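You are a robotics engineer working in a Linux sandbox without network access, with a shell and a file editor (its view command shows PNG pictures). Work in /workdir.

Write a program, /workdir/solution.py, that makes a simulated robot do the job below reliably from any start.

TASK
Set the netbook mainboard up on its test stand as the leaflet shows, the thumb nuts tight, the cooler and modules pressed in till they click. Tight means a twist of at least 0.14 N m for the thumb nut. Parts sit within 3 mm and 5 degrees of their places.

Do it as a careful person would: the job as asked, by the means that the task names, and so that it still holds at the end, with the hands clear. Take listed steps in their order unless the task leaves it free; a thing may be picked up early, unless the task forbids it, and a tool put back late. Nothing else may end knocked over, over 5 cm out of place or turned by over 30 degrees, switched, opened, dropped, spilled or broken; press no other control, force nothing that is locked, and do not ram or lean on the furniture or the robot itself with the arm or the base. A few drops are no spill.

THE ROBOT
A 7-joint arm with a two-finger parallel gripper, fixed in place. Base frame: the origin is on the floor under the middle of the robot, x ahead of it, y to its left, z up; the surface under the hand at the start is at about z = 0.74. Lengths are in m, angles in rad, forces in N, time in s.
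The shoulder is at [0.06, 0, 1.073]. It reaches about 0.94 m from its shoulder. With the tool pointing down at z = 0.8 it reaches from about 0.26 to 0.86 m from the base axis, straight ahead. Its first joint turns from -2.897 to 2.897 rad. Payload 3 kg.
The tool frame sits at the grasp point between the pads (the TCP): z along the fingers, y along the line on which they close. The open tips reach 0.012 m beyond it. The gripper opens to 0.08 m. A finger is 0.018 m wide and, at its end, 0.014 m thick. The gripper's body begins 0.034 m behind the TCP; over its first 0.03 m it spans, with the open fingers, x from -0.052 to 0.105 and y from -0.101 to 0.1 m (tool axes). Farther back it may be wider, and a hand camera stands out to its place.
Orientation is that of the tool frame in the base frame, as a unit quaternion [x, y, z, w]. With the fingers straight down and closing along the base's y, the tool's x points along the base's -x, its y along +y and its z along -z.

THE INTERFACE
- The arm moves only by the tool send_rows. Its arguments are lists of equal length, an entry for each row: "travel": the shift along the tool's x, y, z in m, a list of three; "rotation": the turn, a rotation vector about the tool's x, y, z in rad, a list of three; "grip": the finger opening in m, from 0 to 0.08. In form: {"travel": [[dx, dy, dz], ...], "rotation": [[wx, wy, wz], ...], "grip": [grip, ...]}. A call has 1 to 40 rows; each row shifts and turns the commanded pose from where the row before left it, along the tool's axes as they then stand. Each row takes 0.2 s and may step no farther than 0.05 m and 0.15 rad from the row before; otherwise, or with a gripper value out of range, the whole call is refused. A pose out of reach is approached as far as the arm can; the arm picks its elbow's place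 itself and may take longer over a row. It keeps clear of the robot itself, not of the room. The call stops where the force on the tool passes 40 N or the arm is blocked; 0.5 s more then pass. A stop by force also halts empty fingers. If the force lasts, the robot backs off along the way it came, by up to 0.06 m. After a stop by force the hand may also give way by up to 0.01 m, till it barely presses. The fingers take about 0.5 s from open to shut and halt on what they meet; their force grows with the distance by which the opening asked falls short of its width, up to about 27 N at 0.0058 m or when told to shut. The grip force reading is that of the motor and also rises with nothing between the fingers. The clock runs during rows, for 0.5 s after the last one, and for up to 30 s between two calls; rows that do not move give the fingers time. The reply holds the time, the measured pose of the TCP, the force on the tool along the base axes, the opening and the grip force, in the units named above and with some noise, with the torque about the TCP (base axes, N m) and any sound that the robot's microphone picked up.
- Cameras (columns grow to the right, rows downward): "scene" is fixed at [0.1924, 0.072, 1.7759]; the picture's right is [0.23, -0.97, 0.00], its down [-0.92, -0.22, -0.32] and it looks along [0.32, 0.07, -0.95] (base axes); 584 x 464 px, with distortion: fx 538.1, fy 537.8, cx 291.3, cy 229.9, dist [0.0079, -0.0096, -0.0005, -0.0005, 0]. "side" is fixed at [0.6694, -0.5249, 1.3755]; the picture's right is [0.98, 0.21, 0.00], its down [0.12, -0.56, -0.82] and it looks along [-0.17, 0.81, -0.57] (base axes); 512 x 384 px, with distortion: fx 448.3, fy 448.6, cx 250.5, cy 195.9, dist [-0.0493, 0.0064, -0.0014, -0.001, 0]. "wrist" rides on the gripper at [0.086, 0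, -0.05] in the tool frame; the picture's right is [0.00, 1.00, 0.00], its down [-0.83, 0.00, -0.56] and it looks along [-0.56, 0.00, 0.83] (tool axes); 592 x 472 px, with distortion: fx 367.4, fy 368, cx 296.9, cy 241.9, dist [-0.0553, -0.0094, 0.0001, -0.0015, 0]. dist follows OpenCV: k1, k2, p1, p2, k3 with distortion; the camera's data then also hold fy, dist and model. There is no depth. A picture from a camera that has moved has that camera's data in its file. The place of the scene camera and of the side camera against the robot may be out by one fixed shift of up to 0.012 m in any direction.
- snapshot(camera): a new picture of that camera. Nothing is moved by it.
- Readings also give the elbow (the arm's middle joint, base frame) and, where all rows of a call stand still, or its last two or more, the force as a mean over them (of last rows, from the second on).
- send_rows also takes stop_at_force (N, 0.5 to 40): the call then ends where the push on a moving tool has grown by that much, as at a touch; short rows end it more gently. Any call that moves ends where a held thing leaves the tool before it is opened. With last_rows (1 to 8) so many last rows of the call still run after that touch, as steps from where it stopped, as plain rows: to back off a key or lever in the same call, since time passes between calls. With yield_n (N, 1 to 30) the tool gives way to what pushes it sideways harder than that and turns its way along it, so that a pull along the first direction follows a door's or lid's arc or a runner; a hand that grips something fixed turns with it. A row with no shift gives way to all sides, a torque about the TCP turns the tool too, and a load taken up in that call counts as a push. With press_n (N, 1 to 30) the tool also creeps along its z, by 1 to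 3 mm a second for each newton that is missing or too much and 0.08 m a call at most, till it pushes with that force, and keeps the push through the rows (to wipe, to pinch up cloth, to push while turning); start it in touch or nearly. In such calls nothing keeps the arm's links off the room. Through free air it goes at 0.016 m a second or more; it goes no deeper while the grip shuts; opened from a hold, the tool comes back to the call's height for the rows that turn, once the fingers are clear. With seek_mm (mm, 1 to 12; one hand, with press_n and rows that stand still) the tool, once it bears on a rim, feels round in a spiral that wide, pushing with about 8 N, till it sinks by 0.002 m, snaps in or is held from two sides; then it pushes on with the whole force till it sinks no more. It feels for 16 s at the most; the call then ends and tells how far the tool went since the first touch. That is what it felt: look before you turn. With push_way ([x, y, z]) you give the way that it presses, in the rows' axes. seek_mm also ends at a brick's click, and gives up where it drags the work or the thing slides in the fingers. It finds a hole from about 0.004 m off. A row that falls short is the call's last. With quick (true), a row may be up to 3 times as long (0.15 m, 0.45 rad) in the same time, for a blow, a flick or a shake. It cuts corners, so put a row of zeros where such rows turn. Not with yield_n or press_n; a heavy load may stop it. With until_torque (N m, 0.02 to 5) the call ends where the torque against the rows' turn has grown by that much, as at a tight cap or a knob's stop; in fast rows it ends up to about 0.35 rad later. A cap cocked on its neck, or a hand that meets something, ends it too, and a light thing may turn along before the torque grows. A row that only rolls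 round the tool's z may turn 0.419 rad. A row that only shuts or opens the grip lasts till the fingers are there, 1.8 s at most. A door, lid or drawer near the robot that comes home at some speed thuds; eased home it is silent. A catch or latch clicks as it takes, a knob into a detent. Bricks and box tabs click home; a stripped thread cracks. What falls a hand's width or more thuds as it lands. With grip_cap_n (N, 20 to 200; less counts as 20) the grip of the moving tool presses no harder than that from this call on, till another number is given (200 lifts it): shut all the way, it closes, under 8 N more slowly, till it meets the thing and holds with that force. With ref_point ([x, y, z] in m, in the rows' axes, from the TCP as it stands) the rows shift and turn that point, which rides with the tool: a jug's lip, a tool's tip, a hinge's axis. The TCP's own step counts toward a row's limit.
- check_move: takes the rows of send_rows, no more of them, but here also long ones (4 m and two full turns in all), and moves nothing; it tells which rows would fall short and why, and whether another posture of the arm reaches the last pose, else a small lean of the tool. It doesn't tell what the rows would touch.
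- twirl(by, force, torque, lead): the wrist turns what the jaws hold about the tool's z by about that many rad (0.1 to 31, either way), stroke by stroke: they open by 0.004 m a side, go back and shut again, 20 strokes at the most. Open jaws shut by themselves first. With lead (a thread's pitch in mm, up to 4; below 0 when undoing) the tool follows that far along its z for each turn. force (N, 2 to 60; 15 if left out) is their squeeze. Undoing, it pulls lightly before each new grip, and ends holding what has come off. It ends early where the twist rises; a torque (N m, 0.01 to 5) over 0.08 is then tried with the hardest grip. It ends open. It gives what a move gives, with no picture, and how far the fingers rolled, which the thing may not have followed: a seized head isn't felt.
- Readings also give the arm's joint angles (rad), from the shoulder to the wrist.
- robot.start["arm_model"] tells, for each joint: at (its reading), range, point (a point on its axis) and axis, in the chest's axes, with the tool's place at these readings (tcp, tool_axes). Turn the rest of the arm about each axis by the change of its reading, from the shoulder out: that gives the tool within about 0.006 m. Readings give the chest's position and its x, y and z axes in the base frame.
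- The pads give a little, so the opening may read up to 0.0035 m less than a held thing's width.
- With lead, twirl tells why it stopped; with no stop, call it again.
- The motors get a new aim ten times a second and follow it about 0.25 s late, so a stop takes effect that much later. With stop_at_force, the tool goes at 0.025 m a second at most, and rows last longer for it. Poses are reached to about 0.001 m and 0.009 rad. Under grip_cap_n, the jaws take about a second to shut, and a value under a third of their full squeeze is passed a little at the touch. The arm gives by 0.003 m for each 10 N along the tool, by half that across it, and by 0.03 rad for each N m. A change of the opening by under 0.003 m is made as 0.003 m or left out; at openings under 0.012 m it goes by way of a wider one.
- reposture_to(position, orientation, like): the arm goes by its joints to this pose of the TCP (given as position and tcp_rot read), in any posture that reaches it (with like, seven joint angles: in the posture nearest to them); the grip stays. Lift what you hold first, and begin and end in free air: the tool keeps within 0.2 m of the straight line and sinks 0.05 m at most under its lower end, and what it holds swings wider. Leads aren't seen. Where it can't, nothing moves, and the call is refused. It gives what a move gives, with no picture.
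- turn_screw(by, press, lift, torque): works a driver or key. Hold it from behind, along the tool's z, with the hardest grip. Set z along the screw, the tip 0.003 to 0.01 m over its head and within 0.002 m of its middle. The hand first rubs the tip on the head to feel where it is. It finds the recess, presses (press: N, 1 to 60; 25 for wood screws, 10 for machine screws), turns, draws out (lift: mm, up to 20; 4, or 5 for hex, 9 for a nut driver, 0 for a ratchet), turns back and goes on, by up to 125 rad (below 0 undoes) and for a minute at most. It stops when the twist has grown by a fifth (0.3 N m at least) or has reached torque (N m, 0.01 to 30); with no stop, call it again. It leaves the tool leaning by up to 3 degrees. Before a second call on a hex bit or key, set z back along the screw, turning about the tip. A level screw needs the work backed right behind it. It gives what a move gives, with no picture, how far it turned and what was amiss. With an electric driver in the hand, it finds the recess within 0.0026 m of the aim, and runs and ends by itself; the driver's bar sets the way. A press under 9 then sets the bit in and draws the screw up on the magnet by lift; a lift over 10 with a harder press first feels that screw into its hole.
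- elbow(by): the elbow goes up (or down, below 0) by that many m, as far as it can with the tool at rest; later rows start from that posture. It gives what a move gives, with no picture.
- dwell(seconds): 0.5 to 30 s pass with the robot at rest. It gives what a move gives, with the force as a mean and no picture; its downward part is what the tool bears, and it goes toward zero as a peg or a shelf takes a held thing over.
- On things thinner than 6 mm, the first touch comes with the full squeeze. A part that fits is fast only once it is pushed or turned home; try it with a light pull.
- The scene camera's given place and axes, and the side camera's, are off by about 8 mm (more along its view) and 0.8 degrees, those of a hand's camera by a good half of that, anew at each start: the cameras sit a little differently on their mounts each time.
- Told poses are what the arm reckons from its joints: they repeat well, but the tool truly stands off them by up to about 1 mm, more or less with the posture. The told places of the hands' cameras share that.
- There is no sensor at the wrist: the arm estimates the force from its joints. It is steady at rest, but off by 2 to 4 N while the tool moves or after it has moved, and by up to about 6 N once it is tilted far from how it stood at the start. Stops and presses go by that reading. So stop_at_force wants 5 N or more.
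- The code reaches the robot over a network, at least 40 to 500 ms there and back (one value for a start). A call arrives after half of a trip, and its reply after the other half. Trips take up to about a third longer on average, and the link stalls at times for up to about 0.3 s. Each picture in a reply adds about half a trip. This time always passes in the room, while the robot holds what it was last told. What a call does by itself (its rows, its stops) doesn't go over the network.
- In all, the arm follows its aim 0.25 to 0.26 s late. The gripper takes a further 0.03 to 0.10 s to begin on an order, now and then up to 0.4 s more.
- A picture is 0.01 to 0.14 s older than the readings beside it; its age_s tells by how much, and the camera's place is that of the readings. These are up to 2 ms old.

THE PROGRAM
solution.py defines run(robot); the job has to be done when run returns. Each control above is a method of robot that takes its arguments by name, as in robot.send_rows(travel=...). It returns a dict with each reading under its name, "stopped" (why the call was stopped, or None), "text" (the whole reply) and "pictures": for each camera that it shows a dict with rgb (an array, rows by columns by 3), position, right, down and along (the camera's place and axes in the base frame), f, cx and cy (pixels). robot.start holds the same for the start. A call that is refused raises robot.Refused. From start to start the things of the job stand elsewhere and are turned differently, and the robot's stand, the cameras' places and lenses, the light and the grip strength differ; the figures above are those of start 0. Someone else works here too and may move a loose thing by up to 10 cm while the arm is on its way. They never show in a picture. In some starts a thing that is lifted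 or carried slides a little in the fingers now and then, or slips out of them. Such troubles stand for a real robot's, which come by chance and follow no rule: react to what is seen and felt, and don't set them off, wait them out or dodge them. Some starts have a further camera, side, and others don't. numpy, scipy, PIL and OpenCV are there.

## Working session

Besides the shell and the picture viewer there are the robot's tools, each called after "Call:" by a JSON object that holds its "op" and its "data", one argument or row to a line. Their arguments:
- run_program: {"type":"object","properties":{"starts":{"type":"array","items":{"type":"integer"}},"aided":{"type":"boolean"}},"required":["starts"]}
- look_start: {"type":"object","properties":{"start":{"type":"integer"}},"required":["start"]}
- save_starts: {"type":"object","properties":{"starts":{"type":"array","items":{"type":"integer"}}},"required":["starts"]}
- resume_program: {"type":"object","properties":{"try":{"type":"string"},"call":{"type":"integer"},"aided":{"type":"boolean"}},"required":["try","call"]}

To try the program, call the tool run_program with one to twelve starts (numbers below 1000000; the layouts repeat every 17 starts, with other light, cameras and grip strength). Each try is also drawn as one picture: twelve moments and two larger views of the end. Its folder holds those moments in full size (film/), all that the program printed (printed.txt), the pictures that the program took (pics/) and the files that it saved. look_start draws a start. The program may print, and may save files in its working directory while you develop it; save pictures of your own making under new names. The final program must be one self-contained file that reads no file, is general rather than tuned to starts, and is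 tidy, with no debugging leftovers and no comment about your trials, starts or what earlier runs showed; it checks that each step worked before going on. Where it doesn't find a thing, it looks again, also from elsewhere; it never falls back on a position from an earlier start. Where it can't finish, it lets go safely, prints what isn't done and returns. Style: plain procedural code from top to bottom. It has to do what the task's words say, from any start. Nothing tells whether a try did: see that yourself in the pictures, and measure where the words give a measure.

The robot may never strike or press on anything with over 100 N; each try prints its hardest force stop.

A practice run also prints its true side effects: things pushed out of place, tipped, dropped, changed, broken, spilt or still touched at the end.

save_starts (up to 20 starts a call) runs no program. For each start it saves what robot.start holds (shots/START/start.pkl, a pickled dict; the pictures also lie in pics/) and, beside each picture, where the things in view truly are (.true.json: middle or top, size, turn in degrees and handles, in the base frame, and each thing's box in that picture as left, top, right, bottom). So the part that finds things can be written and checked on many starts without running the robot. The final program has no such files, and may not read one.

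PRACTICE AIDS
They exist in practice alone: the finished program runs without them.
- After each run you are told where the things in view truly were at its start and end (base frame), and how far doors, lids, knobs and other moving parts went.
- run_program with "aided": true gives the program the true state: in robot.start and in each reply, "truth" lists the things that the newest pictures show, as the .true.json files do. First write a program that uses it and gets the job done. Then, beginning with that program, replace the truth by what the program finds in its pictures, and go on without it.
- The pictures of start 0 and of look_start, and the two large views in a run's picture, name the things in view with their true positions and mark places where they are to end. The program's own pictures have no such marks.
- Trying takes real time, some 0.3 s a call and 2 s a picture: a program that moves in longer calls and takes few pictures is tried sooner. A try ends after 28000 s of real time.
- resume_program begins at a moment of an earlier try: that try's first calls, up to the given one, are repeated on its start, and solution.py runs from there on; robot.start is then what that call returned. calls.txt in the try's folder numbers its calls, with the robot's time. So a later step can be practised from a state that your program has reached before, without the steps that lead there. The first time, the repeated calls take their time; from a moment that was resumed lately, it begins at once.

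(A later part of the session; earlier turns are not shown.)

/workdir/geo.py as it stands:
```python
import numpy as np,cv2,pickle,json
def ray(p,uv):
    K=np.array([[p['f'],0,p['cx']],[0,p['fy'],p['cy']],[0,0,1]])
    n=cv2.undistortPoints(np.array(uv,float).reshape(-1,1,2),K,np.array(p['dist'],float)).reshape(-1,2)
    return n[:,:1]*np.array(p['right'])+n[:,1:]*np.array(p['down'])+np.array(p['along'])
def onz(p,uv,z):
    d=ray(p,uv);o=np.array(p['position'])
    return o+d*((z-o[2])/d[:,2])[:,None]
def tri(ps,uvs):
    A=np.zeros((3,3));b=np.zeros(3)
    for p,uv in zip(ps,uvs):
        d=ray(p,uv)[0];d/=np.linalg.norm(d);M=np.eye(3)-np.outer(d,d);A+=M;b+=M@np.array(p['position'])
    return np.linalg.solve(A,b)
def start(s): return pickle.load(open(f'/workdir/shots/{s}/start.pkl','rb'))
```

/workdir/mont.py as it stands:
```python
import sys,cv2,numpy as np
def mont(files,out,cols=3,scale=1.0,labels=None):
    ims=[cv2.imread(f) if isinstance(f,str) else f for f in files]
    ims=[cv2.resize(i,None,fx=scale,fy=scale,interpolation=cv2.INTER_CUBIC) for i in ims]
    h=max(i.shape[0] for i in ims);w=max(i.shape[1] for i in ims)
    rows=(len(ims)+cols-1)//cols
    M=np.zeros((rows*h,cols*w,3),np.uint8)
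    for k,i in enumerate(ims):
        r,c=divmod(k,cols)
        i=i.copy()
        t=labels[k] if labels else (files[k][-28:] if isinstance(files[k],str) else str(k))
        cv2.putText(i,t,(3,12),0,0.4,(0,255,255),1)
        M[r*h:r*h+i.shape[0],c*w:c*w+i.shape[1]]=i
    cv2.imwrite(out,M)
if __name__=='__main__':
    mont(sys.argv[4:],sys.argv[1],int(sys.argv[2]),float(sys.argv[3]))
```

```bash
cd /workdir; cat > base.py <<'E'
import numpy as np, cv2, pickle
from scipy.spatial.transform import Rotation as Rot
np.set_printoptions(precision=4,suppress=True,linewidth=200)
class S: pass
def note(r):
    S.r=r; S.p=np.array(r['position'],float); S.R=Rot.from_quat(r['tcp_rot']).as_matrix(); return r
def down(yaw,tilt=0.0):
    # yaw: heading of the tool's -x ; tilt: fingers lean toward that heading
    return (Rot.from_euler('z',yaw)*Rot.from_euler('y',np.pi-tilt)).as_matrix()
def go(p,R=None,grip=None,step=0.04,rstep=0.14,**kw):
    R=S.R if R is None else R
    if grip is not None: S.g=grip
    d=np.array(p)-S.p; w=Rot.from_matrix(S.R.T@R).as_rotvec()
    n=int(max(1,np.ceil(np.linalg.norm(d)/step),np.ceil(np.linalg.norm(w)/rstep)))
    tr=[list((S.R@Rot.from_rotvec(w*k/n).as_matrix()).T@d/n) for k in range(n)]
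    return note(S.robot.send_rows(travel=tr,rotation=[list(w/n)]*n,grip=[S.g]*n,**kw))
CAM=np.array([0.086,0,-0.05]);AL=np.array([-0.5622,0,0.827])
def look(pt,R,dist):
    go(np.array(pt)-R@(AL*dist+CAM),R)
    return snap()
def snap(c='wrist'):
    r=S.robot.snapshot(camera=c); note(r)
    S.pics.append((r['pictures'][c],S.p.copy(),S.R.copy()))
    return r['pictures'][c]
def init(robot):
    S.robot=robot; note(robot.start); S.g=0.08; S.pics=[]
def dump(): pickle.dump(S.pics,open('pics.pkl','wb'))
E
cat base.py > solution.py; cat >> solution.py <<'E'
def run(robot):
    init(robot)
    a=np.array([0.405,0.567,0.745]);b=np.array([0.713,0.282,0.745]);up=np.array([0.109,0.11,0.27])
    yaw=np.arctan2(0.734,0.679)
    r=go([0.35,0.25,1.1],down(yaw,0.45)); print(r['text']); print(r.keys())
    R=down(yaw,0.45)
    look(a+(b-a)*0.5+up*0.5,R,0.32); print(S.r['text'])
    for v in (0.72,0.45,0.18):
        for u in (0.125,0.375,0.625,0.875):
            look(a+(b-a)*u+up*v,R,0.145); print(S.p,S.r['stopped'],S.r['ft_force'])
    go(S.p+[-0.05,-0.05,0.15])
    dump()
E
```

```text
(no output)
```

Call:
{"op": "run_program", "data": {
  "starts": [0]
}}

```text
start 0: the program crashed; ended at 4 s after 3 calls; force stops 0; side effects: none; picture: runs/003_start0/film.png
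truly, at the start (base frame, m): nylon spacer middle [0.455, 0.442, 0.746], turned -36.0 degrees; nylon spacer middle [0.324, 0.21, 0.746], turned -6.0 degrees; nylon spacer middle [0.439, 0.067, 0.746], turned -104.0 degrees; nylon spacer middle [0.639, 0.295, 0.746], turned -164.0 degrees; netbook mainboard middle [0.296, 0.436, 0.769], turned -11.0 degrees; thumb nut middle [0.387, 0.205, 0.746], turned 34.0 degrees; thumb nut middle [0.675, -0.025, 0.746], turned -30.0 degrees; thumb nut middle [0.258, 0.234, 0.746], turned -161.0 degrees; thumb nut middle [0.63, -0.039, 0.746], turned 70.0 degrees; copper heat sink middle [0.839, 0.192, 0.751], turned 75.0 degrees; clip-on fan middle [0.676, 0.065, 0.747], turned -149.0 degrees; memory module middle [0.64, 0.198, 0.759], turned -126.0 degrees; memory module middle [0.619, 0.168, 0.759], turned -126.0 degrees; drive card middle [0.577, 0.153, 0.765], turned -36.0 degrees; radio card middle [0.619, 0.123, 0.759], turned -36.0 degrees; fault code display middle [0.556, 0.124, 0.761], turned -36.0 degrees
truly, at the end (base frame, m): nylon spacer middle [0.455, 0.442, 0.746], turned -36.0 degrees; nylon spacer middle [0.324, 0.21, 0.746], turned -6.0 degrees; nylon spacer middle [0.439, 0.067, 0.746], turned -104.0 degrees; nylon spacer middle [0.639, 0.295, 0.746], turned -164.0 degrees; netbook mainboard middle [0.296, 0.436, 0.769], turned -11.0 degrees; thumb nut middle [0.387, 0.205, 0.746], turned 34.0 degrees; thumb nut middle [0.675, -0.025, 0.746], turned -30.0 degrees; thumb nut middle [0.258, 0.234, 0.746], turned -161.0 degrees; thumb nut middle [0.63, -0.039, 0.746], turned 70.0 degrees; copper heat sink middle [0.839, 0.192, 0.751], turned 75.0 degrees; clip-on fan middle [0.676, 0.065, 0.747], turned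 -149.0 degrees; memory module middle [0.64, 0.198, 0.759], turned -126.0 degrees; memory module middle [0.619, 0.168, 0.759], turned -126.0 degrees; drive card middle [0.577, 0.153, 0.765], turned -36.0 degrees; radio card middle [0.619, 0.123, 0.759], turned -36.0 degrees; fault code display middle [0.556, 0.124, 0.761], turned -36.0 degrees
t: 2.0
position: [0.3502, 0.2494, 1.0999]
tcp_rot: [-0.392, 0.892, 0.09, 0.206]
ft_force: [-2.0, 0.0, 1.0]
ft_torque: [-0.03, -0.26, 0.03]
finger_gap: 0.0799
finger_force: 0.1
joint angles: [1.098, -0.841, -0.422, 2.826, -0.433, 0.688, 0.185]
elbow: [0.005, -0.18, 1.3399]
joints allow a turn about the tool's z of: [2.793, -4.363]
chest position: [0.0002, 0.0001, 1.0731]
chest axes: [[1.0, 0.0, -0.0002], [0.0, 1.0, 0.0001], [0.0002, -0.0001, 1.0]]
dict_keys(['stopped', 'text', 't', 'position', 'tcp_rot', 'ft_force', 'ft_torque', 'finger_gap', 'finger_force', 'joint angles', 'elbow', "joints allow a turn about the tool's z of", 'chest position', 'chest axes', 'pictures'])
Traceback (most recent call last):
  File "solution.py", line 34, in run
    look(a+(b-a)*0.5+up*0.5,R,0.32); print(S.r['text'])
    ~~~~^^^^^^^^^^^^^^^^^^^^^^^^^^^
  File "solution.py", line 20, in look
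    return snap()
  File "solution.py", line 22, in snap
    r=S.robot.snapshot(camera=c); note(r)
                                  ~~~~^^^
  File "solution.py", line 6, in note
    S.r=r; S.p=np.array(r['position'],float); S.R=Rot.from_quat(r['tcp_rot']).as_matrix(); return r
                        ~^^^^^^^^^^^^
KeyError: 'position'
```

```bash
cd /workdir; sed -i "s/r=S.robot.snapshot(camera=c); note(r)/r=S.robot.snapshot(camera=c); S.sr=r/" base.py solution.py; sed -i "s/print(S.r\['text'\])$/print(S.sr['text'],S.sr.keys())/; s/; print(r\['text'\]); print(r.keys())/; print(r['pictures'].keys())/" solution.py; ls runs/003_start0 runs/003_start0/*; cat runs/003_start0/calls.txt | cut -c1-300
```

```text
runs/003_start0/calls.txt
runs/003_start0/film.png
runs/003_start0/printed.txt
runs/003_start0/solution.py

runs/003_start0:
calls.txt
film
film.png
pics
printed.txt
solution.py

runs/003_start0/film:
00_0s.png
01_0s.png
02_0s.png
03_0s.png
04_0s.png
05_0s.png
06_4s.png
07_4s.png
08_4s.png
09_4s.png
10_4s.png
11_4s.png

runs/003_start0/pics:
000_scene.json
000_scene.png
000_side.json
000_side.png
000_wrist.json
000_wrist.png
003_wrist.json
003_wrist.png
1 2.0 s send_rows
2 3.6 s send_rows
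3 3.6 s snapshot
```

Call:
{"op": "run_program", "data": {
  "starts": [0]
}}

```text
start 0: the program ran to its end; ended at 30 s after 28 calls; force stops 0; side effects: none; picture: runs/004_start0/film.png
truly, at the start (base frame, m): nylon spacer middle [0.455, 0.442, 0.746], turned -36.0 degrees; nylon spacer middle [0.324, 0.21, 0.746], turned -6.0 degrees; nylon spacer middle [0.439, 0.067, 0.746], turned -104.0 degrees; nylon spacer middle [0.639, 0.295, 0.746], turned -164.0 degrees; netbook mainboard middle [0.296, 0.436, 0.769], turned -11.0 degrees; thumb nut middle [0.387, 0.205, 0.746], turned 34.0 degrees; thumb nut middle [0.675, -0.025, 0.746], turned -30.0 degrees; thumb nut middle [0.258, 0.234, 0.746], turned -161.0 degrees; thumb nut middle [0.63, -0.039, 0.746], turned 70.0 degrees; copper heat sink middle [0.839, 0.192, 0.751], turned 75.0 degrees; clip-on fan middle [0.676, 0.065, 0.747], turned -149.0 degrees; memory module middle [0.64, 0.198, 0.759], turned -126.0 degrees; memory module middle [0.619, 0.168, 0.759], turned -126.0 degrees; drive card middle [0.577, 0.153, 0.765], turned -36.0 degrees; radio card middle [0.619, 0.123, 0.759], turned -36.0 degrees; fault code display middle [0.556, 0.124, 0.761], turned -36.0 degrees
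truly, at the end (base frame, m): nylon spacer middle [0.455, 0.442, 0.746], turned -36.0 degrees; nylon spacer middle [0.324, 0.21, 0.746], turned -6.0 degrees; nylon spacer middle [0.439, 0.067, 0.746], turned -104.0 degrees; nylon spacer middle [0.639, 0.295, 0.746], turned -164.0 degrees; netbook mainboard middle [0.296, 0.436, 0.769], turned -11.0 degrees; thumb nut middle [0.387, 0.205, 0.746], turned 34.0 degrees; thumb nut middle [0.675, -0.025, 0.746], turned -30.0 degrees; thumb nut middle [0.258, 0.234, 0.746], turned -161.0 degrees; thumb nut middle [0.63, -0.039, 0.746], turned 70.0 degrees; copper heat sink middle [0.839, 0.192, 0.751], turned 75.0 degrees; clip-on fan middle [0.676, 0.065, 0.747], turned -149.0 degrees; memory module middle [0.64, 0.198, 0.759], turned -126.0 degrees; memory module middle [0.619, 0.168, 0.759], turned -126.0 degrees; drive card middle [0.577, 0.153, 0.765], turned -36.0 degrees; radio card middle [0.619, 0.123, 0.759], turned -36.0 degrees; fault code display middle [0.556, 0.124, 0.761], turned -36.0 degrees
dict_keys([])
taken dict_keys(['stopped', 'text', 'taken', 'pictures'])
[0.5052 0.591  1.004 ] None [-2.4, 0.5, 1.2]
[0.5809 0.5206 1.0035] None [-1.4, -0.1, 2.1]
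[0.6573 0.4497 1.0048] None [-1.6, -0.6, 0.8]
[0.735  0.3766 1.0045] None [-1.9, -0.6, 0.9]
[0.475  0.5599 0.9313] None [-1.9, 0.5, 1.5]
[0.5506 0.4913 0.932 ] None [-1.6, 0.3, 1.1]
[0.6289 0.4176 0.9314] None [-1.9, 1.0, 1.4]
[0.705  0.3486 0.9311] None [-1.9, -0.1, 1.1]
[0.4455 0.5307 0.8584] None [-1.6, -0.5, 0.8]
[0.5222 0.4612 0.8584] None [-1.1, -0.3, 1.4]
[0.5993 0.3897 0.8583] None [-2.0, 0.6, 1.5]
[0.6758 0.318  0.8591] None [-2.2, 0.6, 0.3]
```

```bash
cd /workdir; ls runs/004_start0 runs/004_start0/pics | tr '\n' ' '; python3 -c "
import cv2,glob
from mont import mont
f=sorted(glob.glob('runs/004_start0/pics/0*_wrist.png'))[1:]
ims=[cv2.rotate(cv2.imread(x),cv2.ROTATE_180) for x in f]
cv2.imwrite('tmp/l0.png',cv2.resize(ims[0],None,fx=2,fy=2,interpolation=cv2.INTER_CUBIC))
c=[i[90:380,120:470] for i in ims[1:]]
mont(c[:6],'tmp/l1.png',3,1.9)
mont(c[6:],'tmp/l2.png',3,1.9)
"
```

```text
runs/004_start0: calls.txt film film.png pics pics.pkl printed.txt solution.py  runs/004_start0/pics: 000_scene.json 000_scene.png 000_side.json 000_side.png 000_wrist.json 000_wrist.png 003_wrist.json 003_wrist.png 006_wrist.json 006_wrist.png 008_wrist.json 008_wrist.png 010_wrist.json 010_wrist.png 013_wrist.json 013_wrist.png 015_wrist.json 015_wrist.png 017_wrist.json 017_wrist.png 020_wrist.json 020_wrist.png 022_wrist.json 022_wrist.png 024_wrist.json 024_wrist.png 027_wrist.json 027_wrist.png 029_wrist.json 029_wrist.png 031_wrist.json 031_wrist.png 
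```

View /workdir/tmp/l1.png

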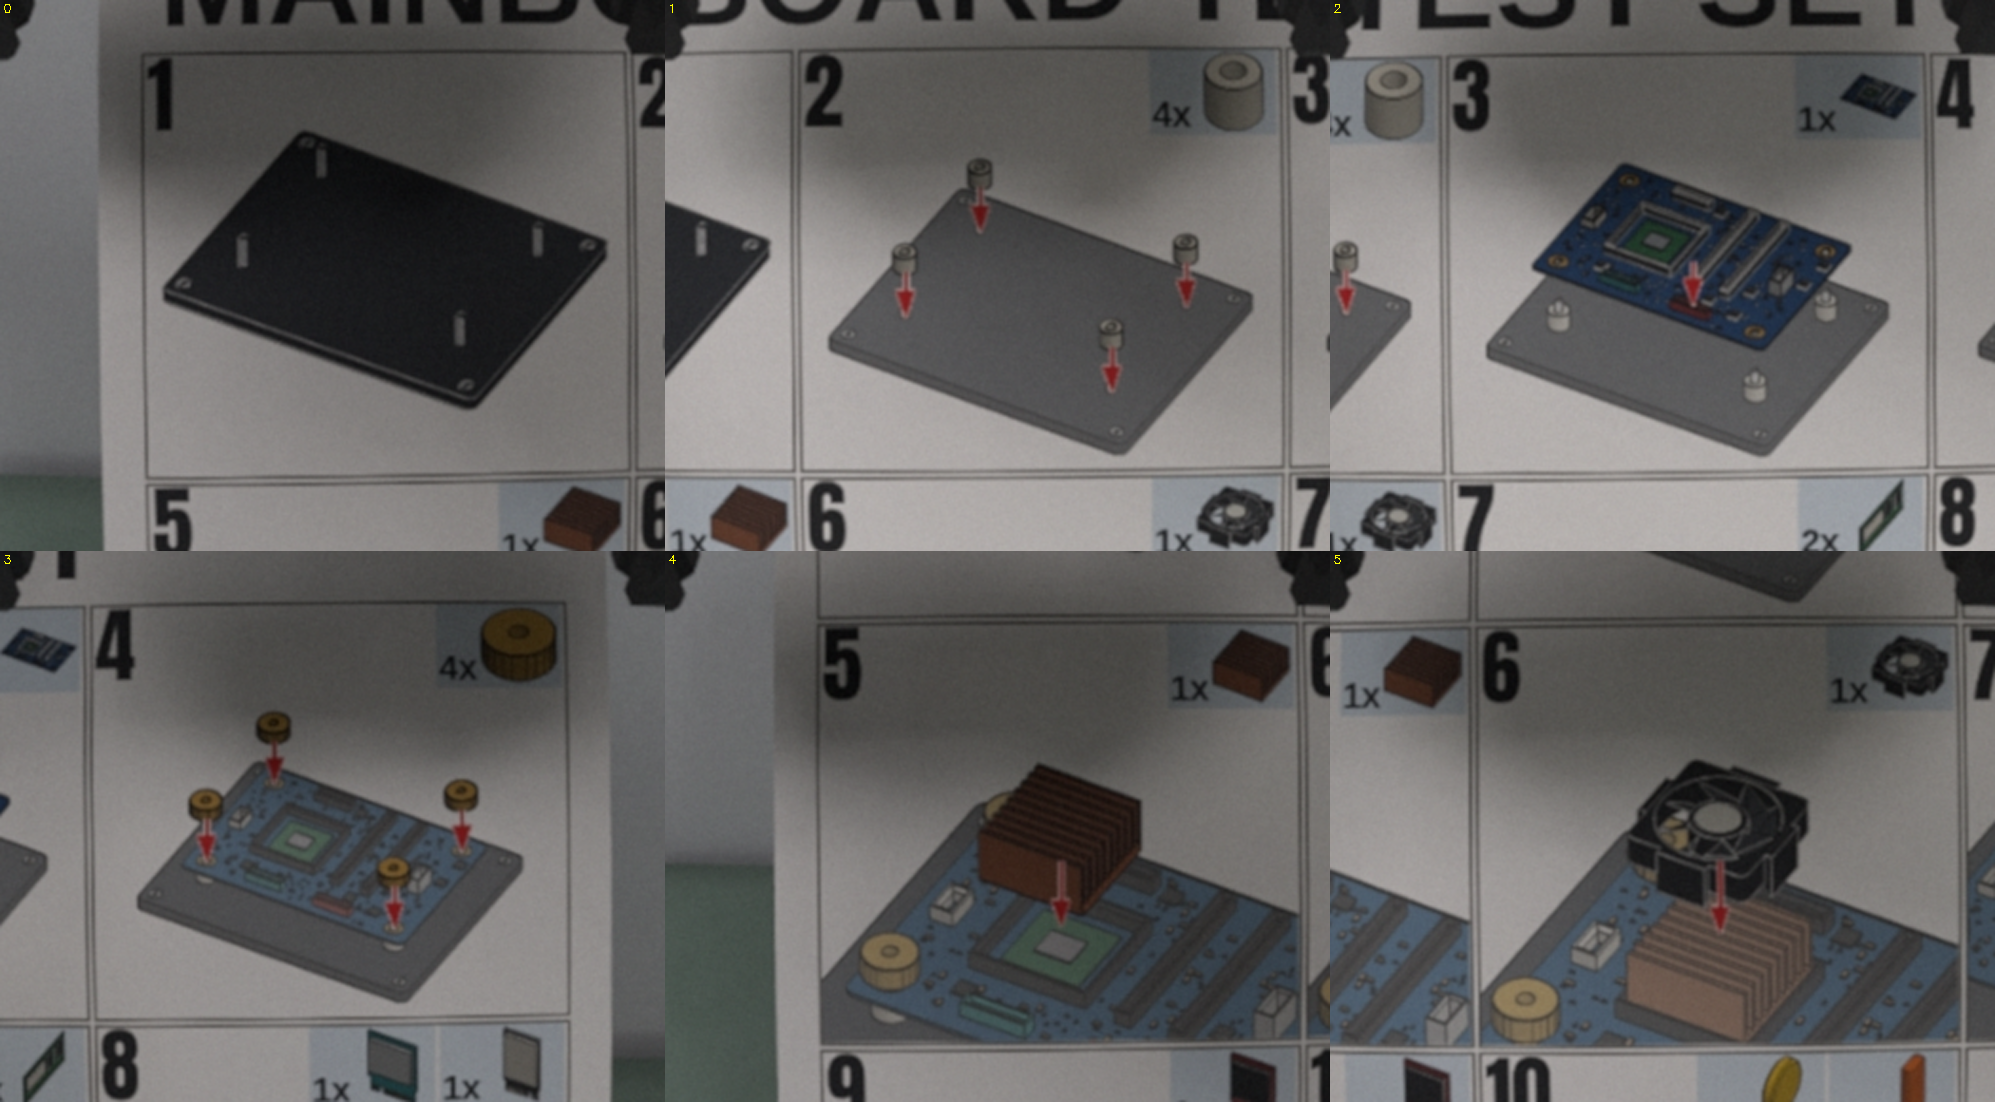

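View /workdir/tmp/l2.png

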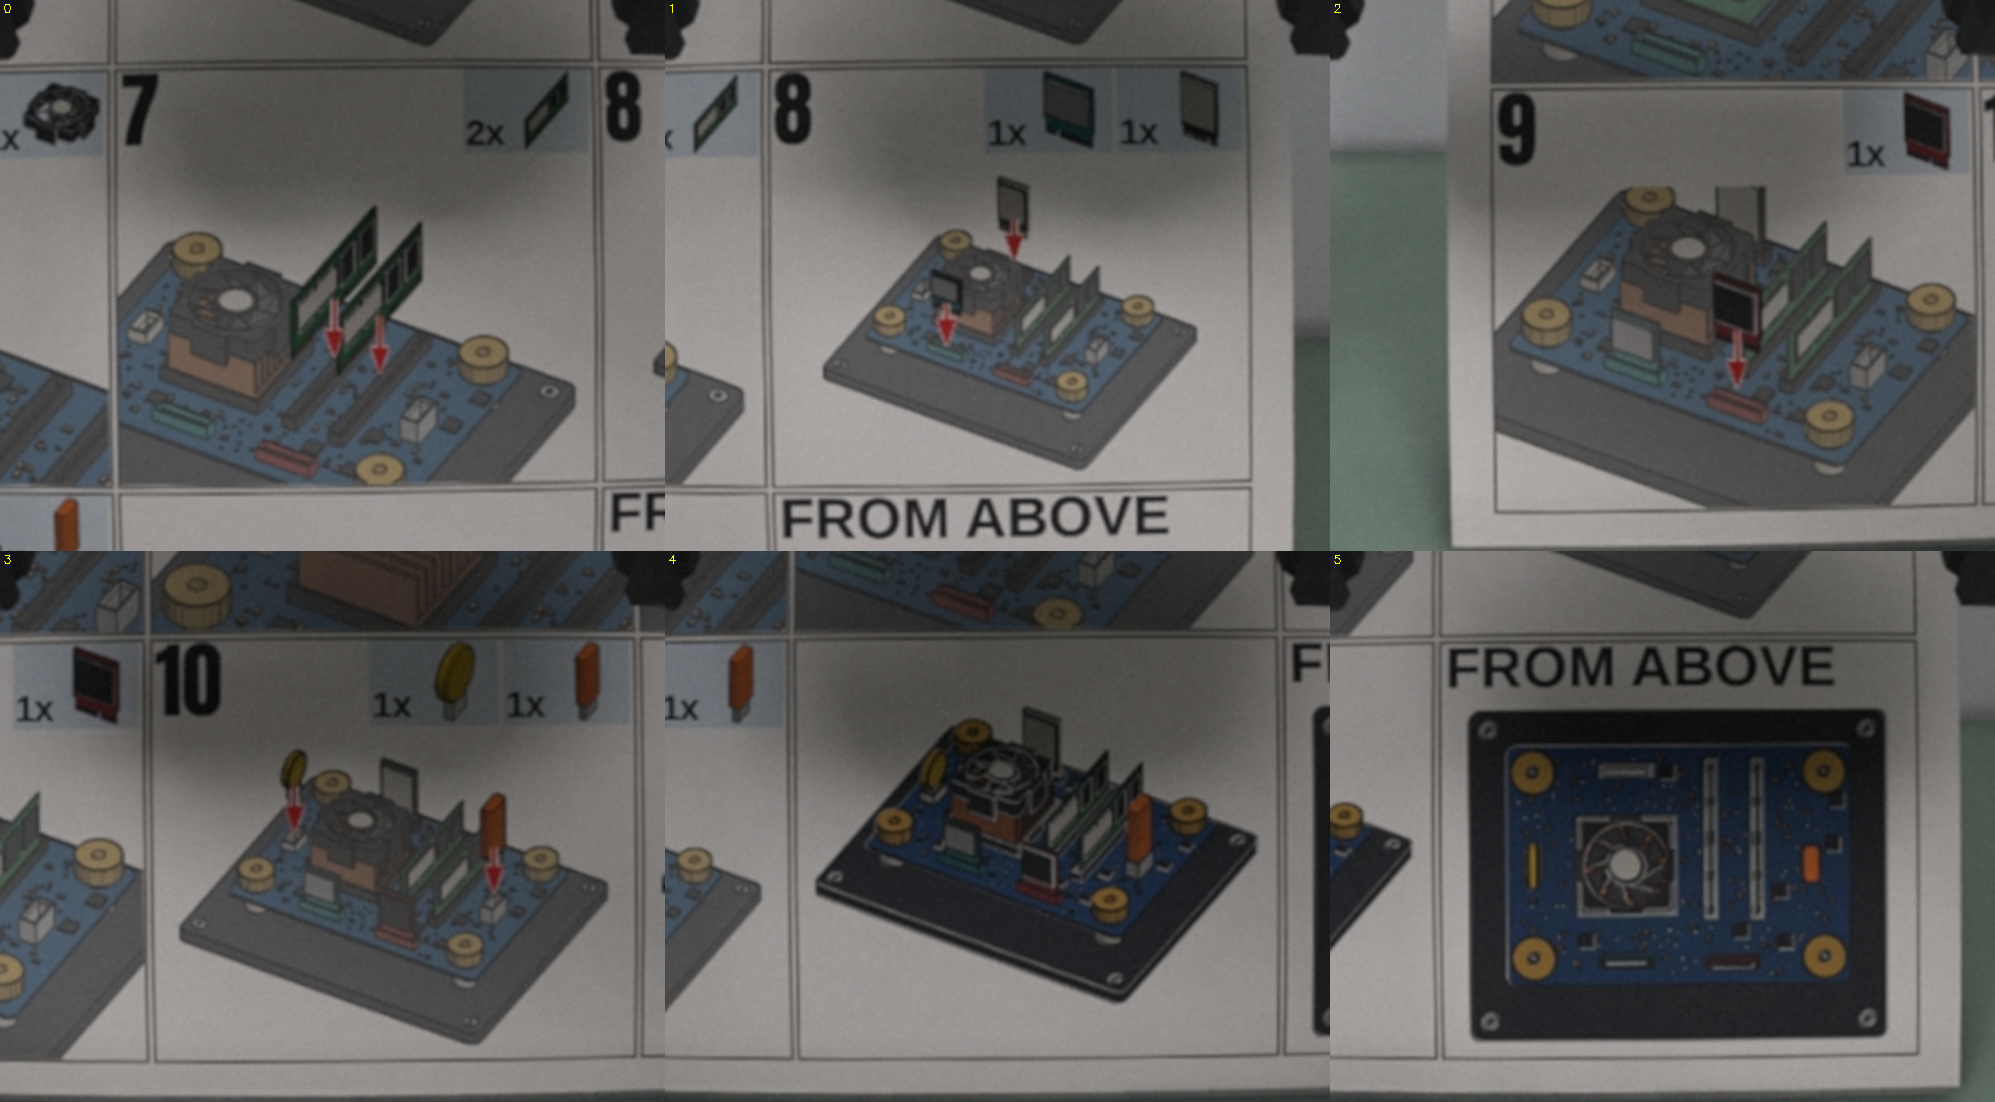

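```bash
cd /workdir
cat base.py > solution.py; cat >> solution.py <<'E'
def run(robot):
    init(robot)
    print([ (t['name'],t['centre']) for t in robot.start.get('truth',[])][:0])
    y0=np.radians(54)
    def views(pt,lst):
        for yaw,tilt,dist in lst:
            R=down(yaw,tilt)
            tgt=np.array(pt)-R@(AL*dist+CAM)
            go([S.p[0],S.p[1],max(S.p[2],0.88)]); go([tgt[0],tgt[1],max(tgt[2],0.88)],R)
            look(pt,R,dist); print(len(S.pics)-1,S.p,S.r['stopped'],S.r['joint angles'])
    views([0.296,0.436,0.765],[(y0+0.44,-0.597,0.2),(y0+0.44,0,0.17),(y0+0.44-1.57,0,0.17),(y0+0.44,0.5,0.2)])
    views([0.47,0.30,0.75],[(y0,-0.597,0.22),(y0,0,0.2),(y0-1.57,0,0.2)])
    views([0.595,0.15,0.765],[(y0,-0.597,0.2),(y0,0,0.16),(y0,0.4,0.16),(y0-1.57,0,0.16),(y0-2.6,0,0.16),(y0+1.2,0,0.16)])
    views([0.676,0.065,0.75],[(0,-0.3,0.15),(0,0.5,0.13)])
    views([0.839,0.192,0.75],[(0.2,0.4,0.15)])
    views([0.35,0.207,0.75],[(0.5,0.0,0.135)])
    go(S.p+[0,0,0.15])
    dump()
E
```

```text
(no output)
```

Call:
{"op": "run_program", "data": {
  "starts": [0]
}}

```text
start 0: the program ran to its end; ended at 77 s after 69 calls; force stops 0; side effects: none; picture: runs/005_start0/film.png
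truly, at the start (base frame, m): nylon spacer middle [0.455, 0.442, 0.746], turned -36.0 degrees; nylon spacer middle [0.324, 0.21, 0.746], turned -6.0 degrees; nylon spacer middle [0.439, 0.067, 0.746], turned -104.0 degrees; nylon spacer middle [0.639, 0.295, 0.746], turned -164.0 degrees; netbook mainboard middle [0.296, 0.436, 0.769], turned -11.0 degrees; thumb nut middle [0.387, 0.205, 0.746], turned 34.0 degrees; thumb nut middle [0.675, -0.025, 0.746], turned -30.0 degrees; thumb nut middle [0.258, 0.234, 0.746], turned -161.0 degrees; thumb nut middle [0.63, -0.039, 0.746], turned 70.0 degrees; copper heat sink middle [0.839, 0.192, 0.751], turned 75.0 degrees; clip-on fan middle [0.676, 0.065, 0.747], turned -149.0 degrees; memory module middle [0.64, 0.198, 0.759], turned -126.0 degrees; memory module middle [0.619, 0.168, 0.759], turned -126.0 degrees; drive card middle [0.577, 0.153, 0.765], turned -36.0 degrees; radio card middle [0.619, 0.123, 0.759], turned -36.0 degrees; fault code display middle [0.556, 0.124, 0.761], turned -36.0 degrees
truly, at the end (base frame, m): nylon spacer middle [0.455, 0.442, 0.746], turned -36.0 degrees; nylon spacer middle [0.324, 0.21, 0.746], turned -6.0 degrees; nylon spacer middle [0.439, 0.067, 0.746], turned -104.0 degrees; nylon spacer middle [0.639, 0.295, 0.746], turned -164.0 degrees; netbook mainboard middle [0.296, 0.436, 0.769], turned -11.0 degrees; thumb nut middle [0.387, 0.205, 0.746], turned 34.0 degrees; thumb nut middle [0.675, -0.025, 0.746], turned -30.0 degrees; thumb nut middle [0.258, 0.234, 0.746], turned -161.0 degrees; thumb nut middle [0.63, -0.039, 0.746], turned 70.0 degrees; copper heat sink middle [0.839, 0.192, 0.751], turned 75.0 degrees; clip-on fan middle [0.676, 0.065, 0.747], turned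 -149.0 degrees; memory module middle [0.64, 0.198, 0.759], turned -126.0 degrees; memory module middle [0.619, 0.168, 0.759], turned -126.0 degrees; drive card middle [0.577, 0.153, 0.765], turned -36.0 degrees; radio card middle [0.619, 0.123, 0.759], turned -36.0 degrees; fault code display middle [0.556, 0.124, 0.761], turned -36.0 degrees
[]
0 [0.3032 0.4787 0.8756] None [1.187, 0.564, -0.045, 1.754, -0.112, 1.407, -0.188]
1 [0.2951 0.427  0.8556] None [1.08, 0.213, -0.012, 2.449, 0.007, 0.473, -0.316]
2 [0.2864 0.438  0.8549] None [1.276, 0.232, -0.173, 2.423, 0.082, 0.494, 1.222]
3 [0.2808 0.3584 0.8538] None [0.59, 0.145, 0.541, 2.567, 2.154, 0.068, -2.417]
4 [0.4943 0.3349 0.8808] None [0.539, 0.599, 0.194, 1.693, -0.229, 1.459, -0.112]
5 [0.4541 0.2793 0.8651] None [0.374, 0.187, 0.234, 2.457, -0.094, 0.506, -0.262]
6 [0.4486 0.3158 0.865 ] None [0.572, 0.22, 0.105, 2.403, -0.044, 0.513, 1.34]
7 [0.6209 0.1851 0.8751] None [0.305, 0.679, 0.133, 1.571, -0.367, 1.447, -0.361]
8 [0.5936 0.1469 0.8479] None [0.052, 0.384, 0.209, 2.204, -0.148, 0.569, -0.564]
9 [0.5731 0.1216 0.8387] None [-0.372, 0.386, 0.613, 2.44, 0.59, 0.11, -1.347]
10 [0.5928 0.1515 0.8474] None [0.361, 0.377, -0.082, 2.211, 0.066, 0.552, 0.848]
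11 [0.5955 0.1538 0.8473] None [0.513, 0.394, -0.225, 2.192, 0.155, 0.571, 1.829]
12 [0.5964 0.1517 0.8796] None [1.559, 1.555, -1.593, 2.079, 1.545, 1.587, 2.077]
13 [0.7005 0.0648 0.8196] None [0.935, 1.422, -1.351, 1.445, 1.255, 1.641, -0.466]
14 [0.6595 0.0644 0.8067] None [1.424, 1.414, -1.253, 2.138, 2.018, 0.862, -0.908]
15 [0.8128 0.186  0.8195] None [1.075, 1.464, -1.253, 1.426, 1.658, 0.93, -0.62]
16 [0.3588 0.212  0.8126] None [1.267, 0.141, -0.564, 2.805, 0.365, 0.234, -0.15]
```

```bash
cd /workdir; python3 -c "
import cv2,pickle,numpy as np
from mont import mont
P=pickle.load(open('runs/005_start0/pics.pkl','rb'))
def g(i,gam=0.7): return (255*(P[i][0]['rgb'][::-1,::-1,::-1]/255.)**gam).astype(np.uint8)
mont([g(i) for i in (0,1,2,3,4,5)],'tmp/a.png',3,1.1)
mont([g(i)[60:420,80:510] for i in (7,8,9,10,11,12)],'tmp/b.png',3,1.5)
mont([g(i)[60:380,130:460] for i in (13,14,15,16)],'tmp/c.png',4,1.5)
"
```

```text
(no output)
```

View /workdir/tmp/a.png

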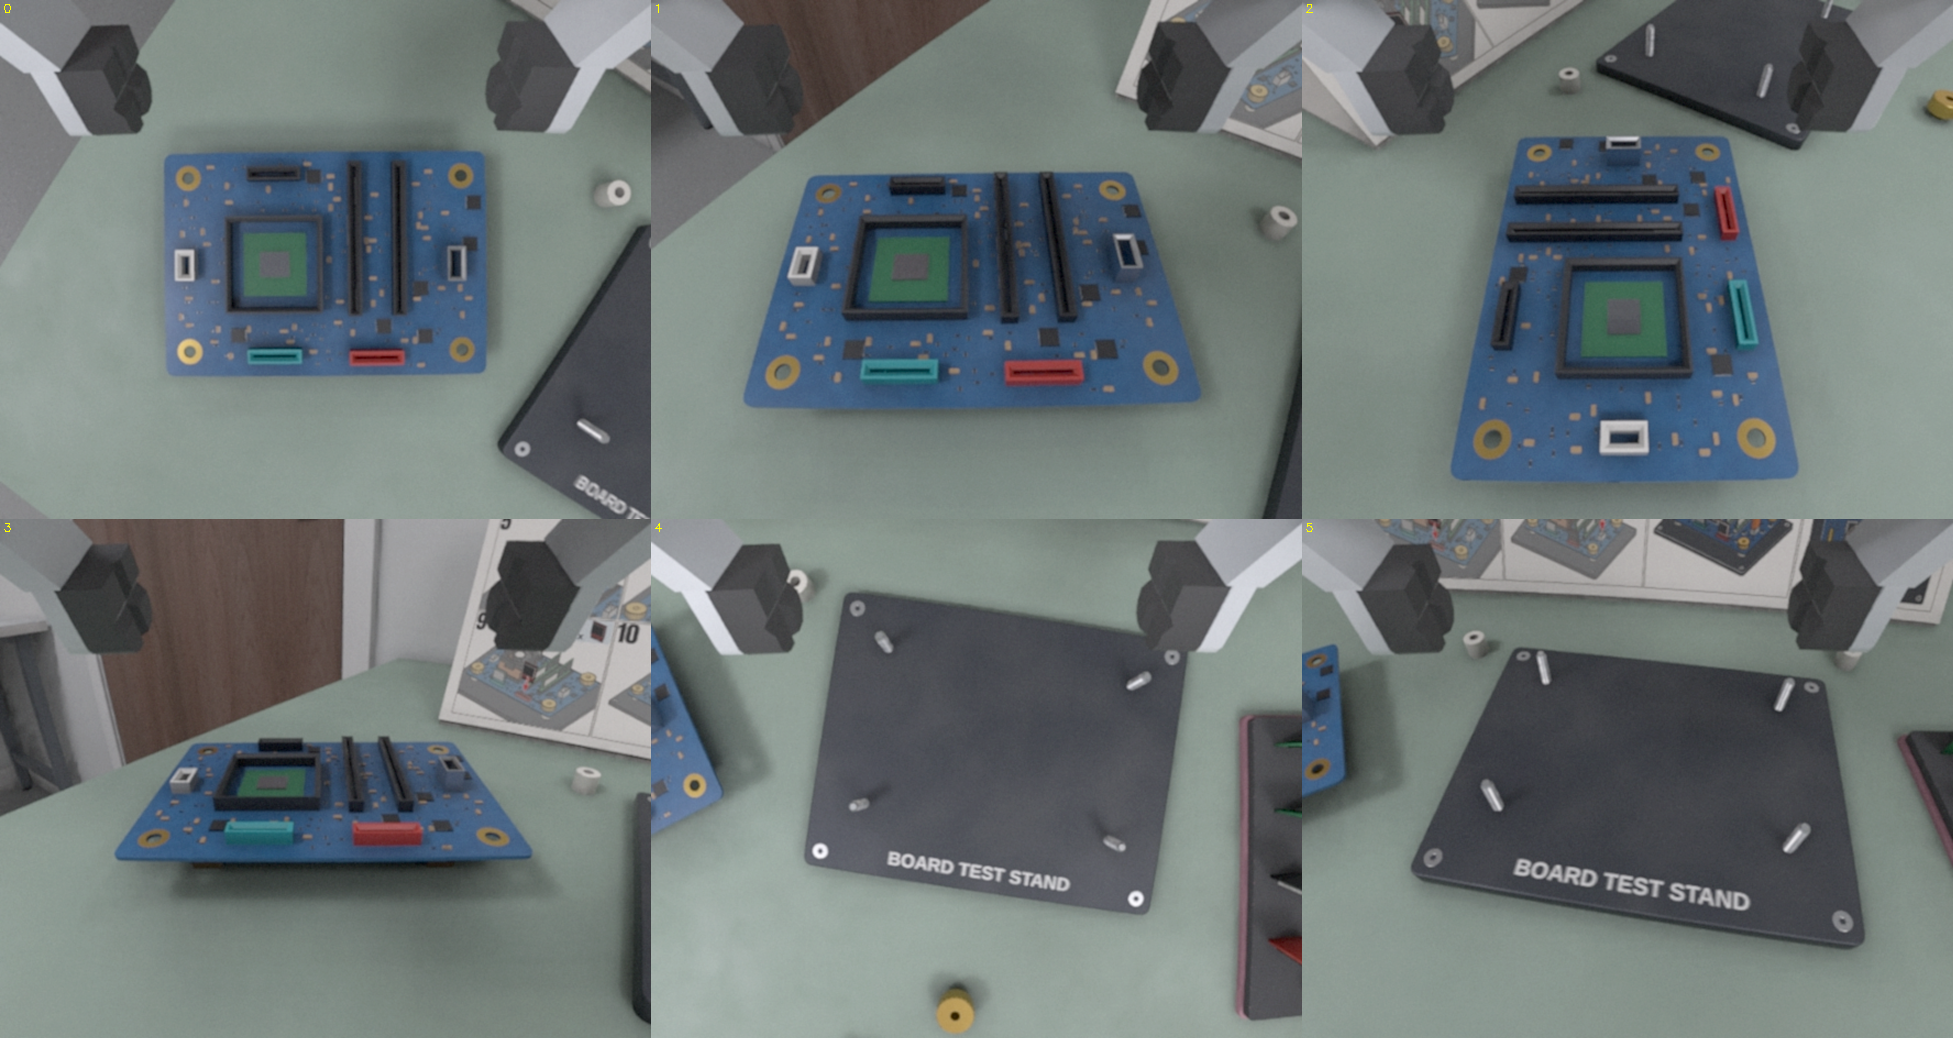

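View /workdir/tmp/b.png

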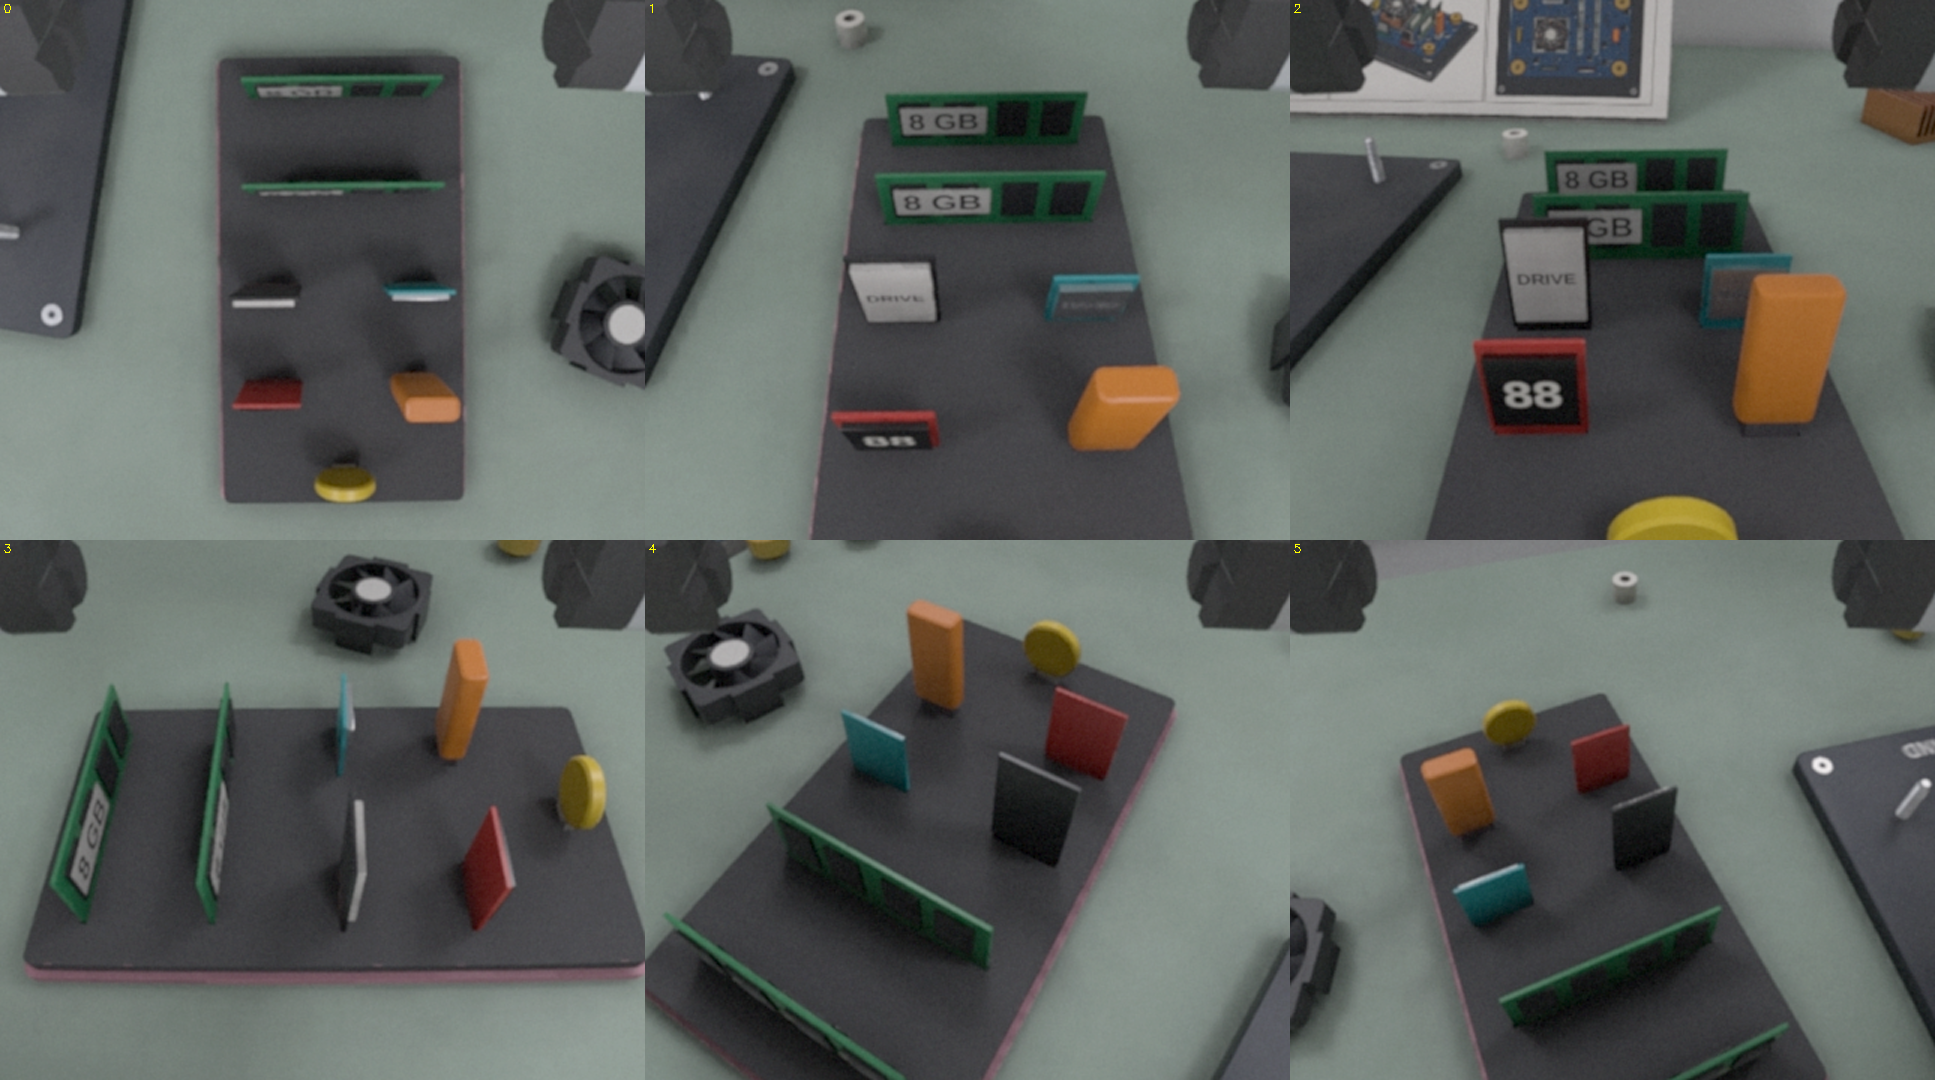

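View /workdir/tmp/c.png

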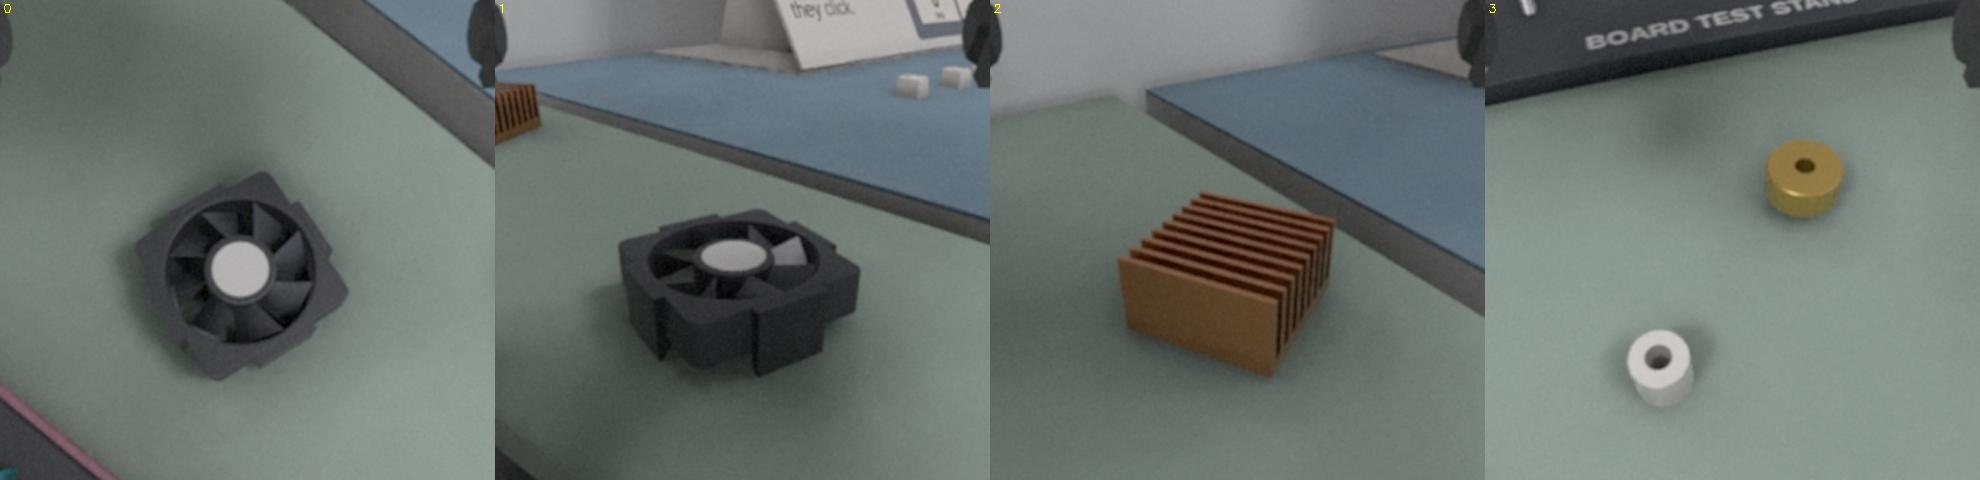

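```bash
cd /workdir; cat base.py > solution.py; cat >> solution.py <<'E'
def run(robot):
    init(robot)
    y0=np.radians(47)
    S.yaw=0.0;S.tilt=0.0
    def to(p,yaw,tilt):
        n=int(np.ceil(abs(yaw-S.yaw)/2.0)) or 1
        p0=S.p.copy();y_=S.yaw;t_=S.tilt
        for k in range(1,n+1): go(p0+(np.array(p)-p0)*k/n,down(y_+(yaw-y_)*k/n,t_+(tilt-t_)*k/n))
        go(p,down(yaw,tilt)); S.yaw=yaw;S.tilt=tilt
    def views(pt,lst):
        for yaw,tilt,dist in lst:
            R=down(yaw,tilt)
            tgt=np.array(pt)-R@(AL*dist+CAM)
            to(tgt,yaw,tilt); snap(); S.pics[-1][0]['q']=S.r['joint angles']; print(len(S.pics)-1,S.p,S.r['stopped'],S.r['joint angles'])
    to([0.465,0.295,0.96],y0,0)
    for a in (-1.9,-1.2,-0.5,0.2,0.9,1.6,2.3,3.0):
        to([0.465,0.295,0.93],y0+a,0); snap(); S.pics[-1][0]['q']=S.r['joint angles']; print(len(S.pics)-1,S.p,S.r['joint angles'])
    views([0.468,0.298,0.75],[(y0+1.57,-0.5,0.25),(y0+1.57,0,0.21),(y0,-0.6,0.22),(y0,-0.3,0.3),(y0,0,0.21),(y0,0.3,0.22),(y0-1.57,0,0.21),(y0-1.57,-0.5,0.25)])
    b=np.radians(79)
    views([0.296,0.436,0.765],[(b-1.57,-0.5,0.19),(b-1.57,0,0.17),(b,-0.6,0.16),(b,0,0.15),(b,0.3,0.15),(b+1.57,0,0.17),(b+1.57,-0.4,0.19),(b+2.8,0,0.17)])
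    to([0.30,0.30,0.87],b,0)
    for g in (0.08,0.06,0.04,0.02,0.01,0.0):
        S.g=g; note(robot.send_rows(travel=[[0,0,0]]*4,rotation=[[0,0,0]]*4,grip=[g]*4)); snap(); print(len(S.pics)-1,S.r['finger_gap'],S.r['finger_force'])
    to([0.30,0.30,0.775],b,0)
    for k in range(2):
        r=go([0.30,0.30,0.74],step=0.001,stop_at_force=6); print(r['text'])
        go([0.30,0.30,0.765],grip=0.04)
    go(S.p+[0,0,0.15])
    dump()
E
```

```text
(no output)
```

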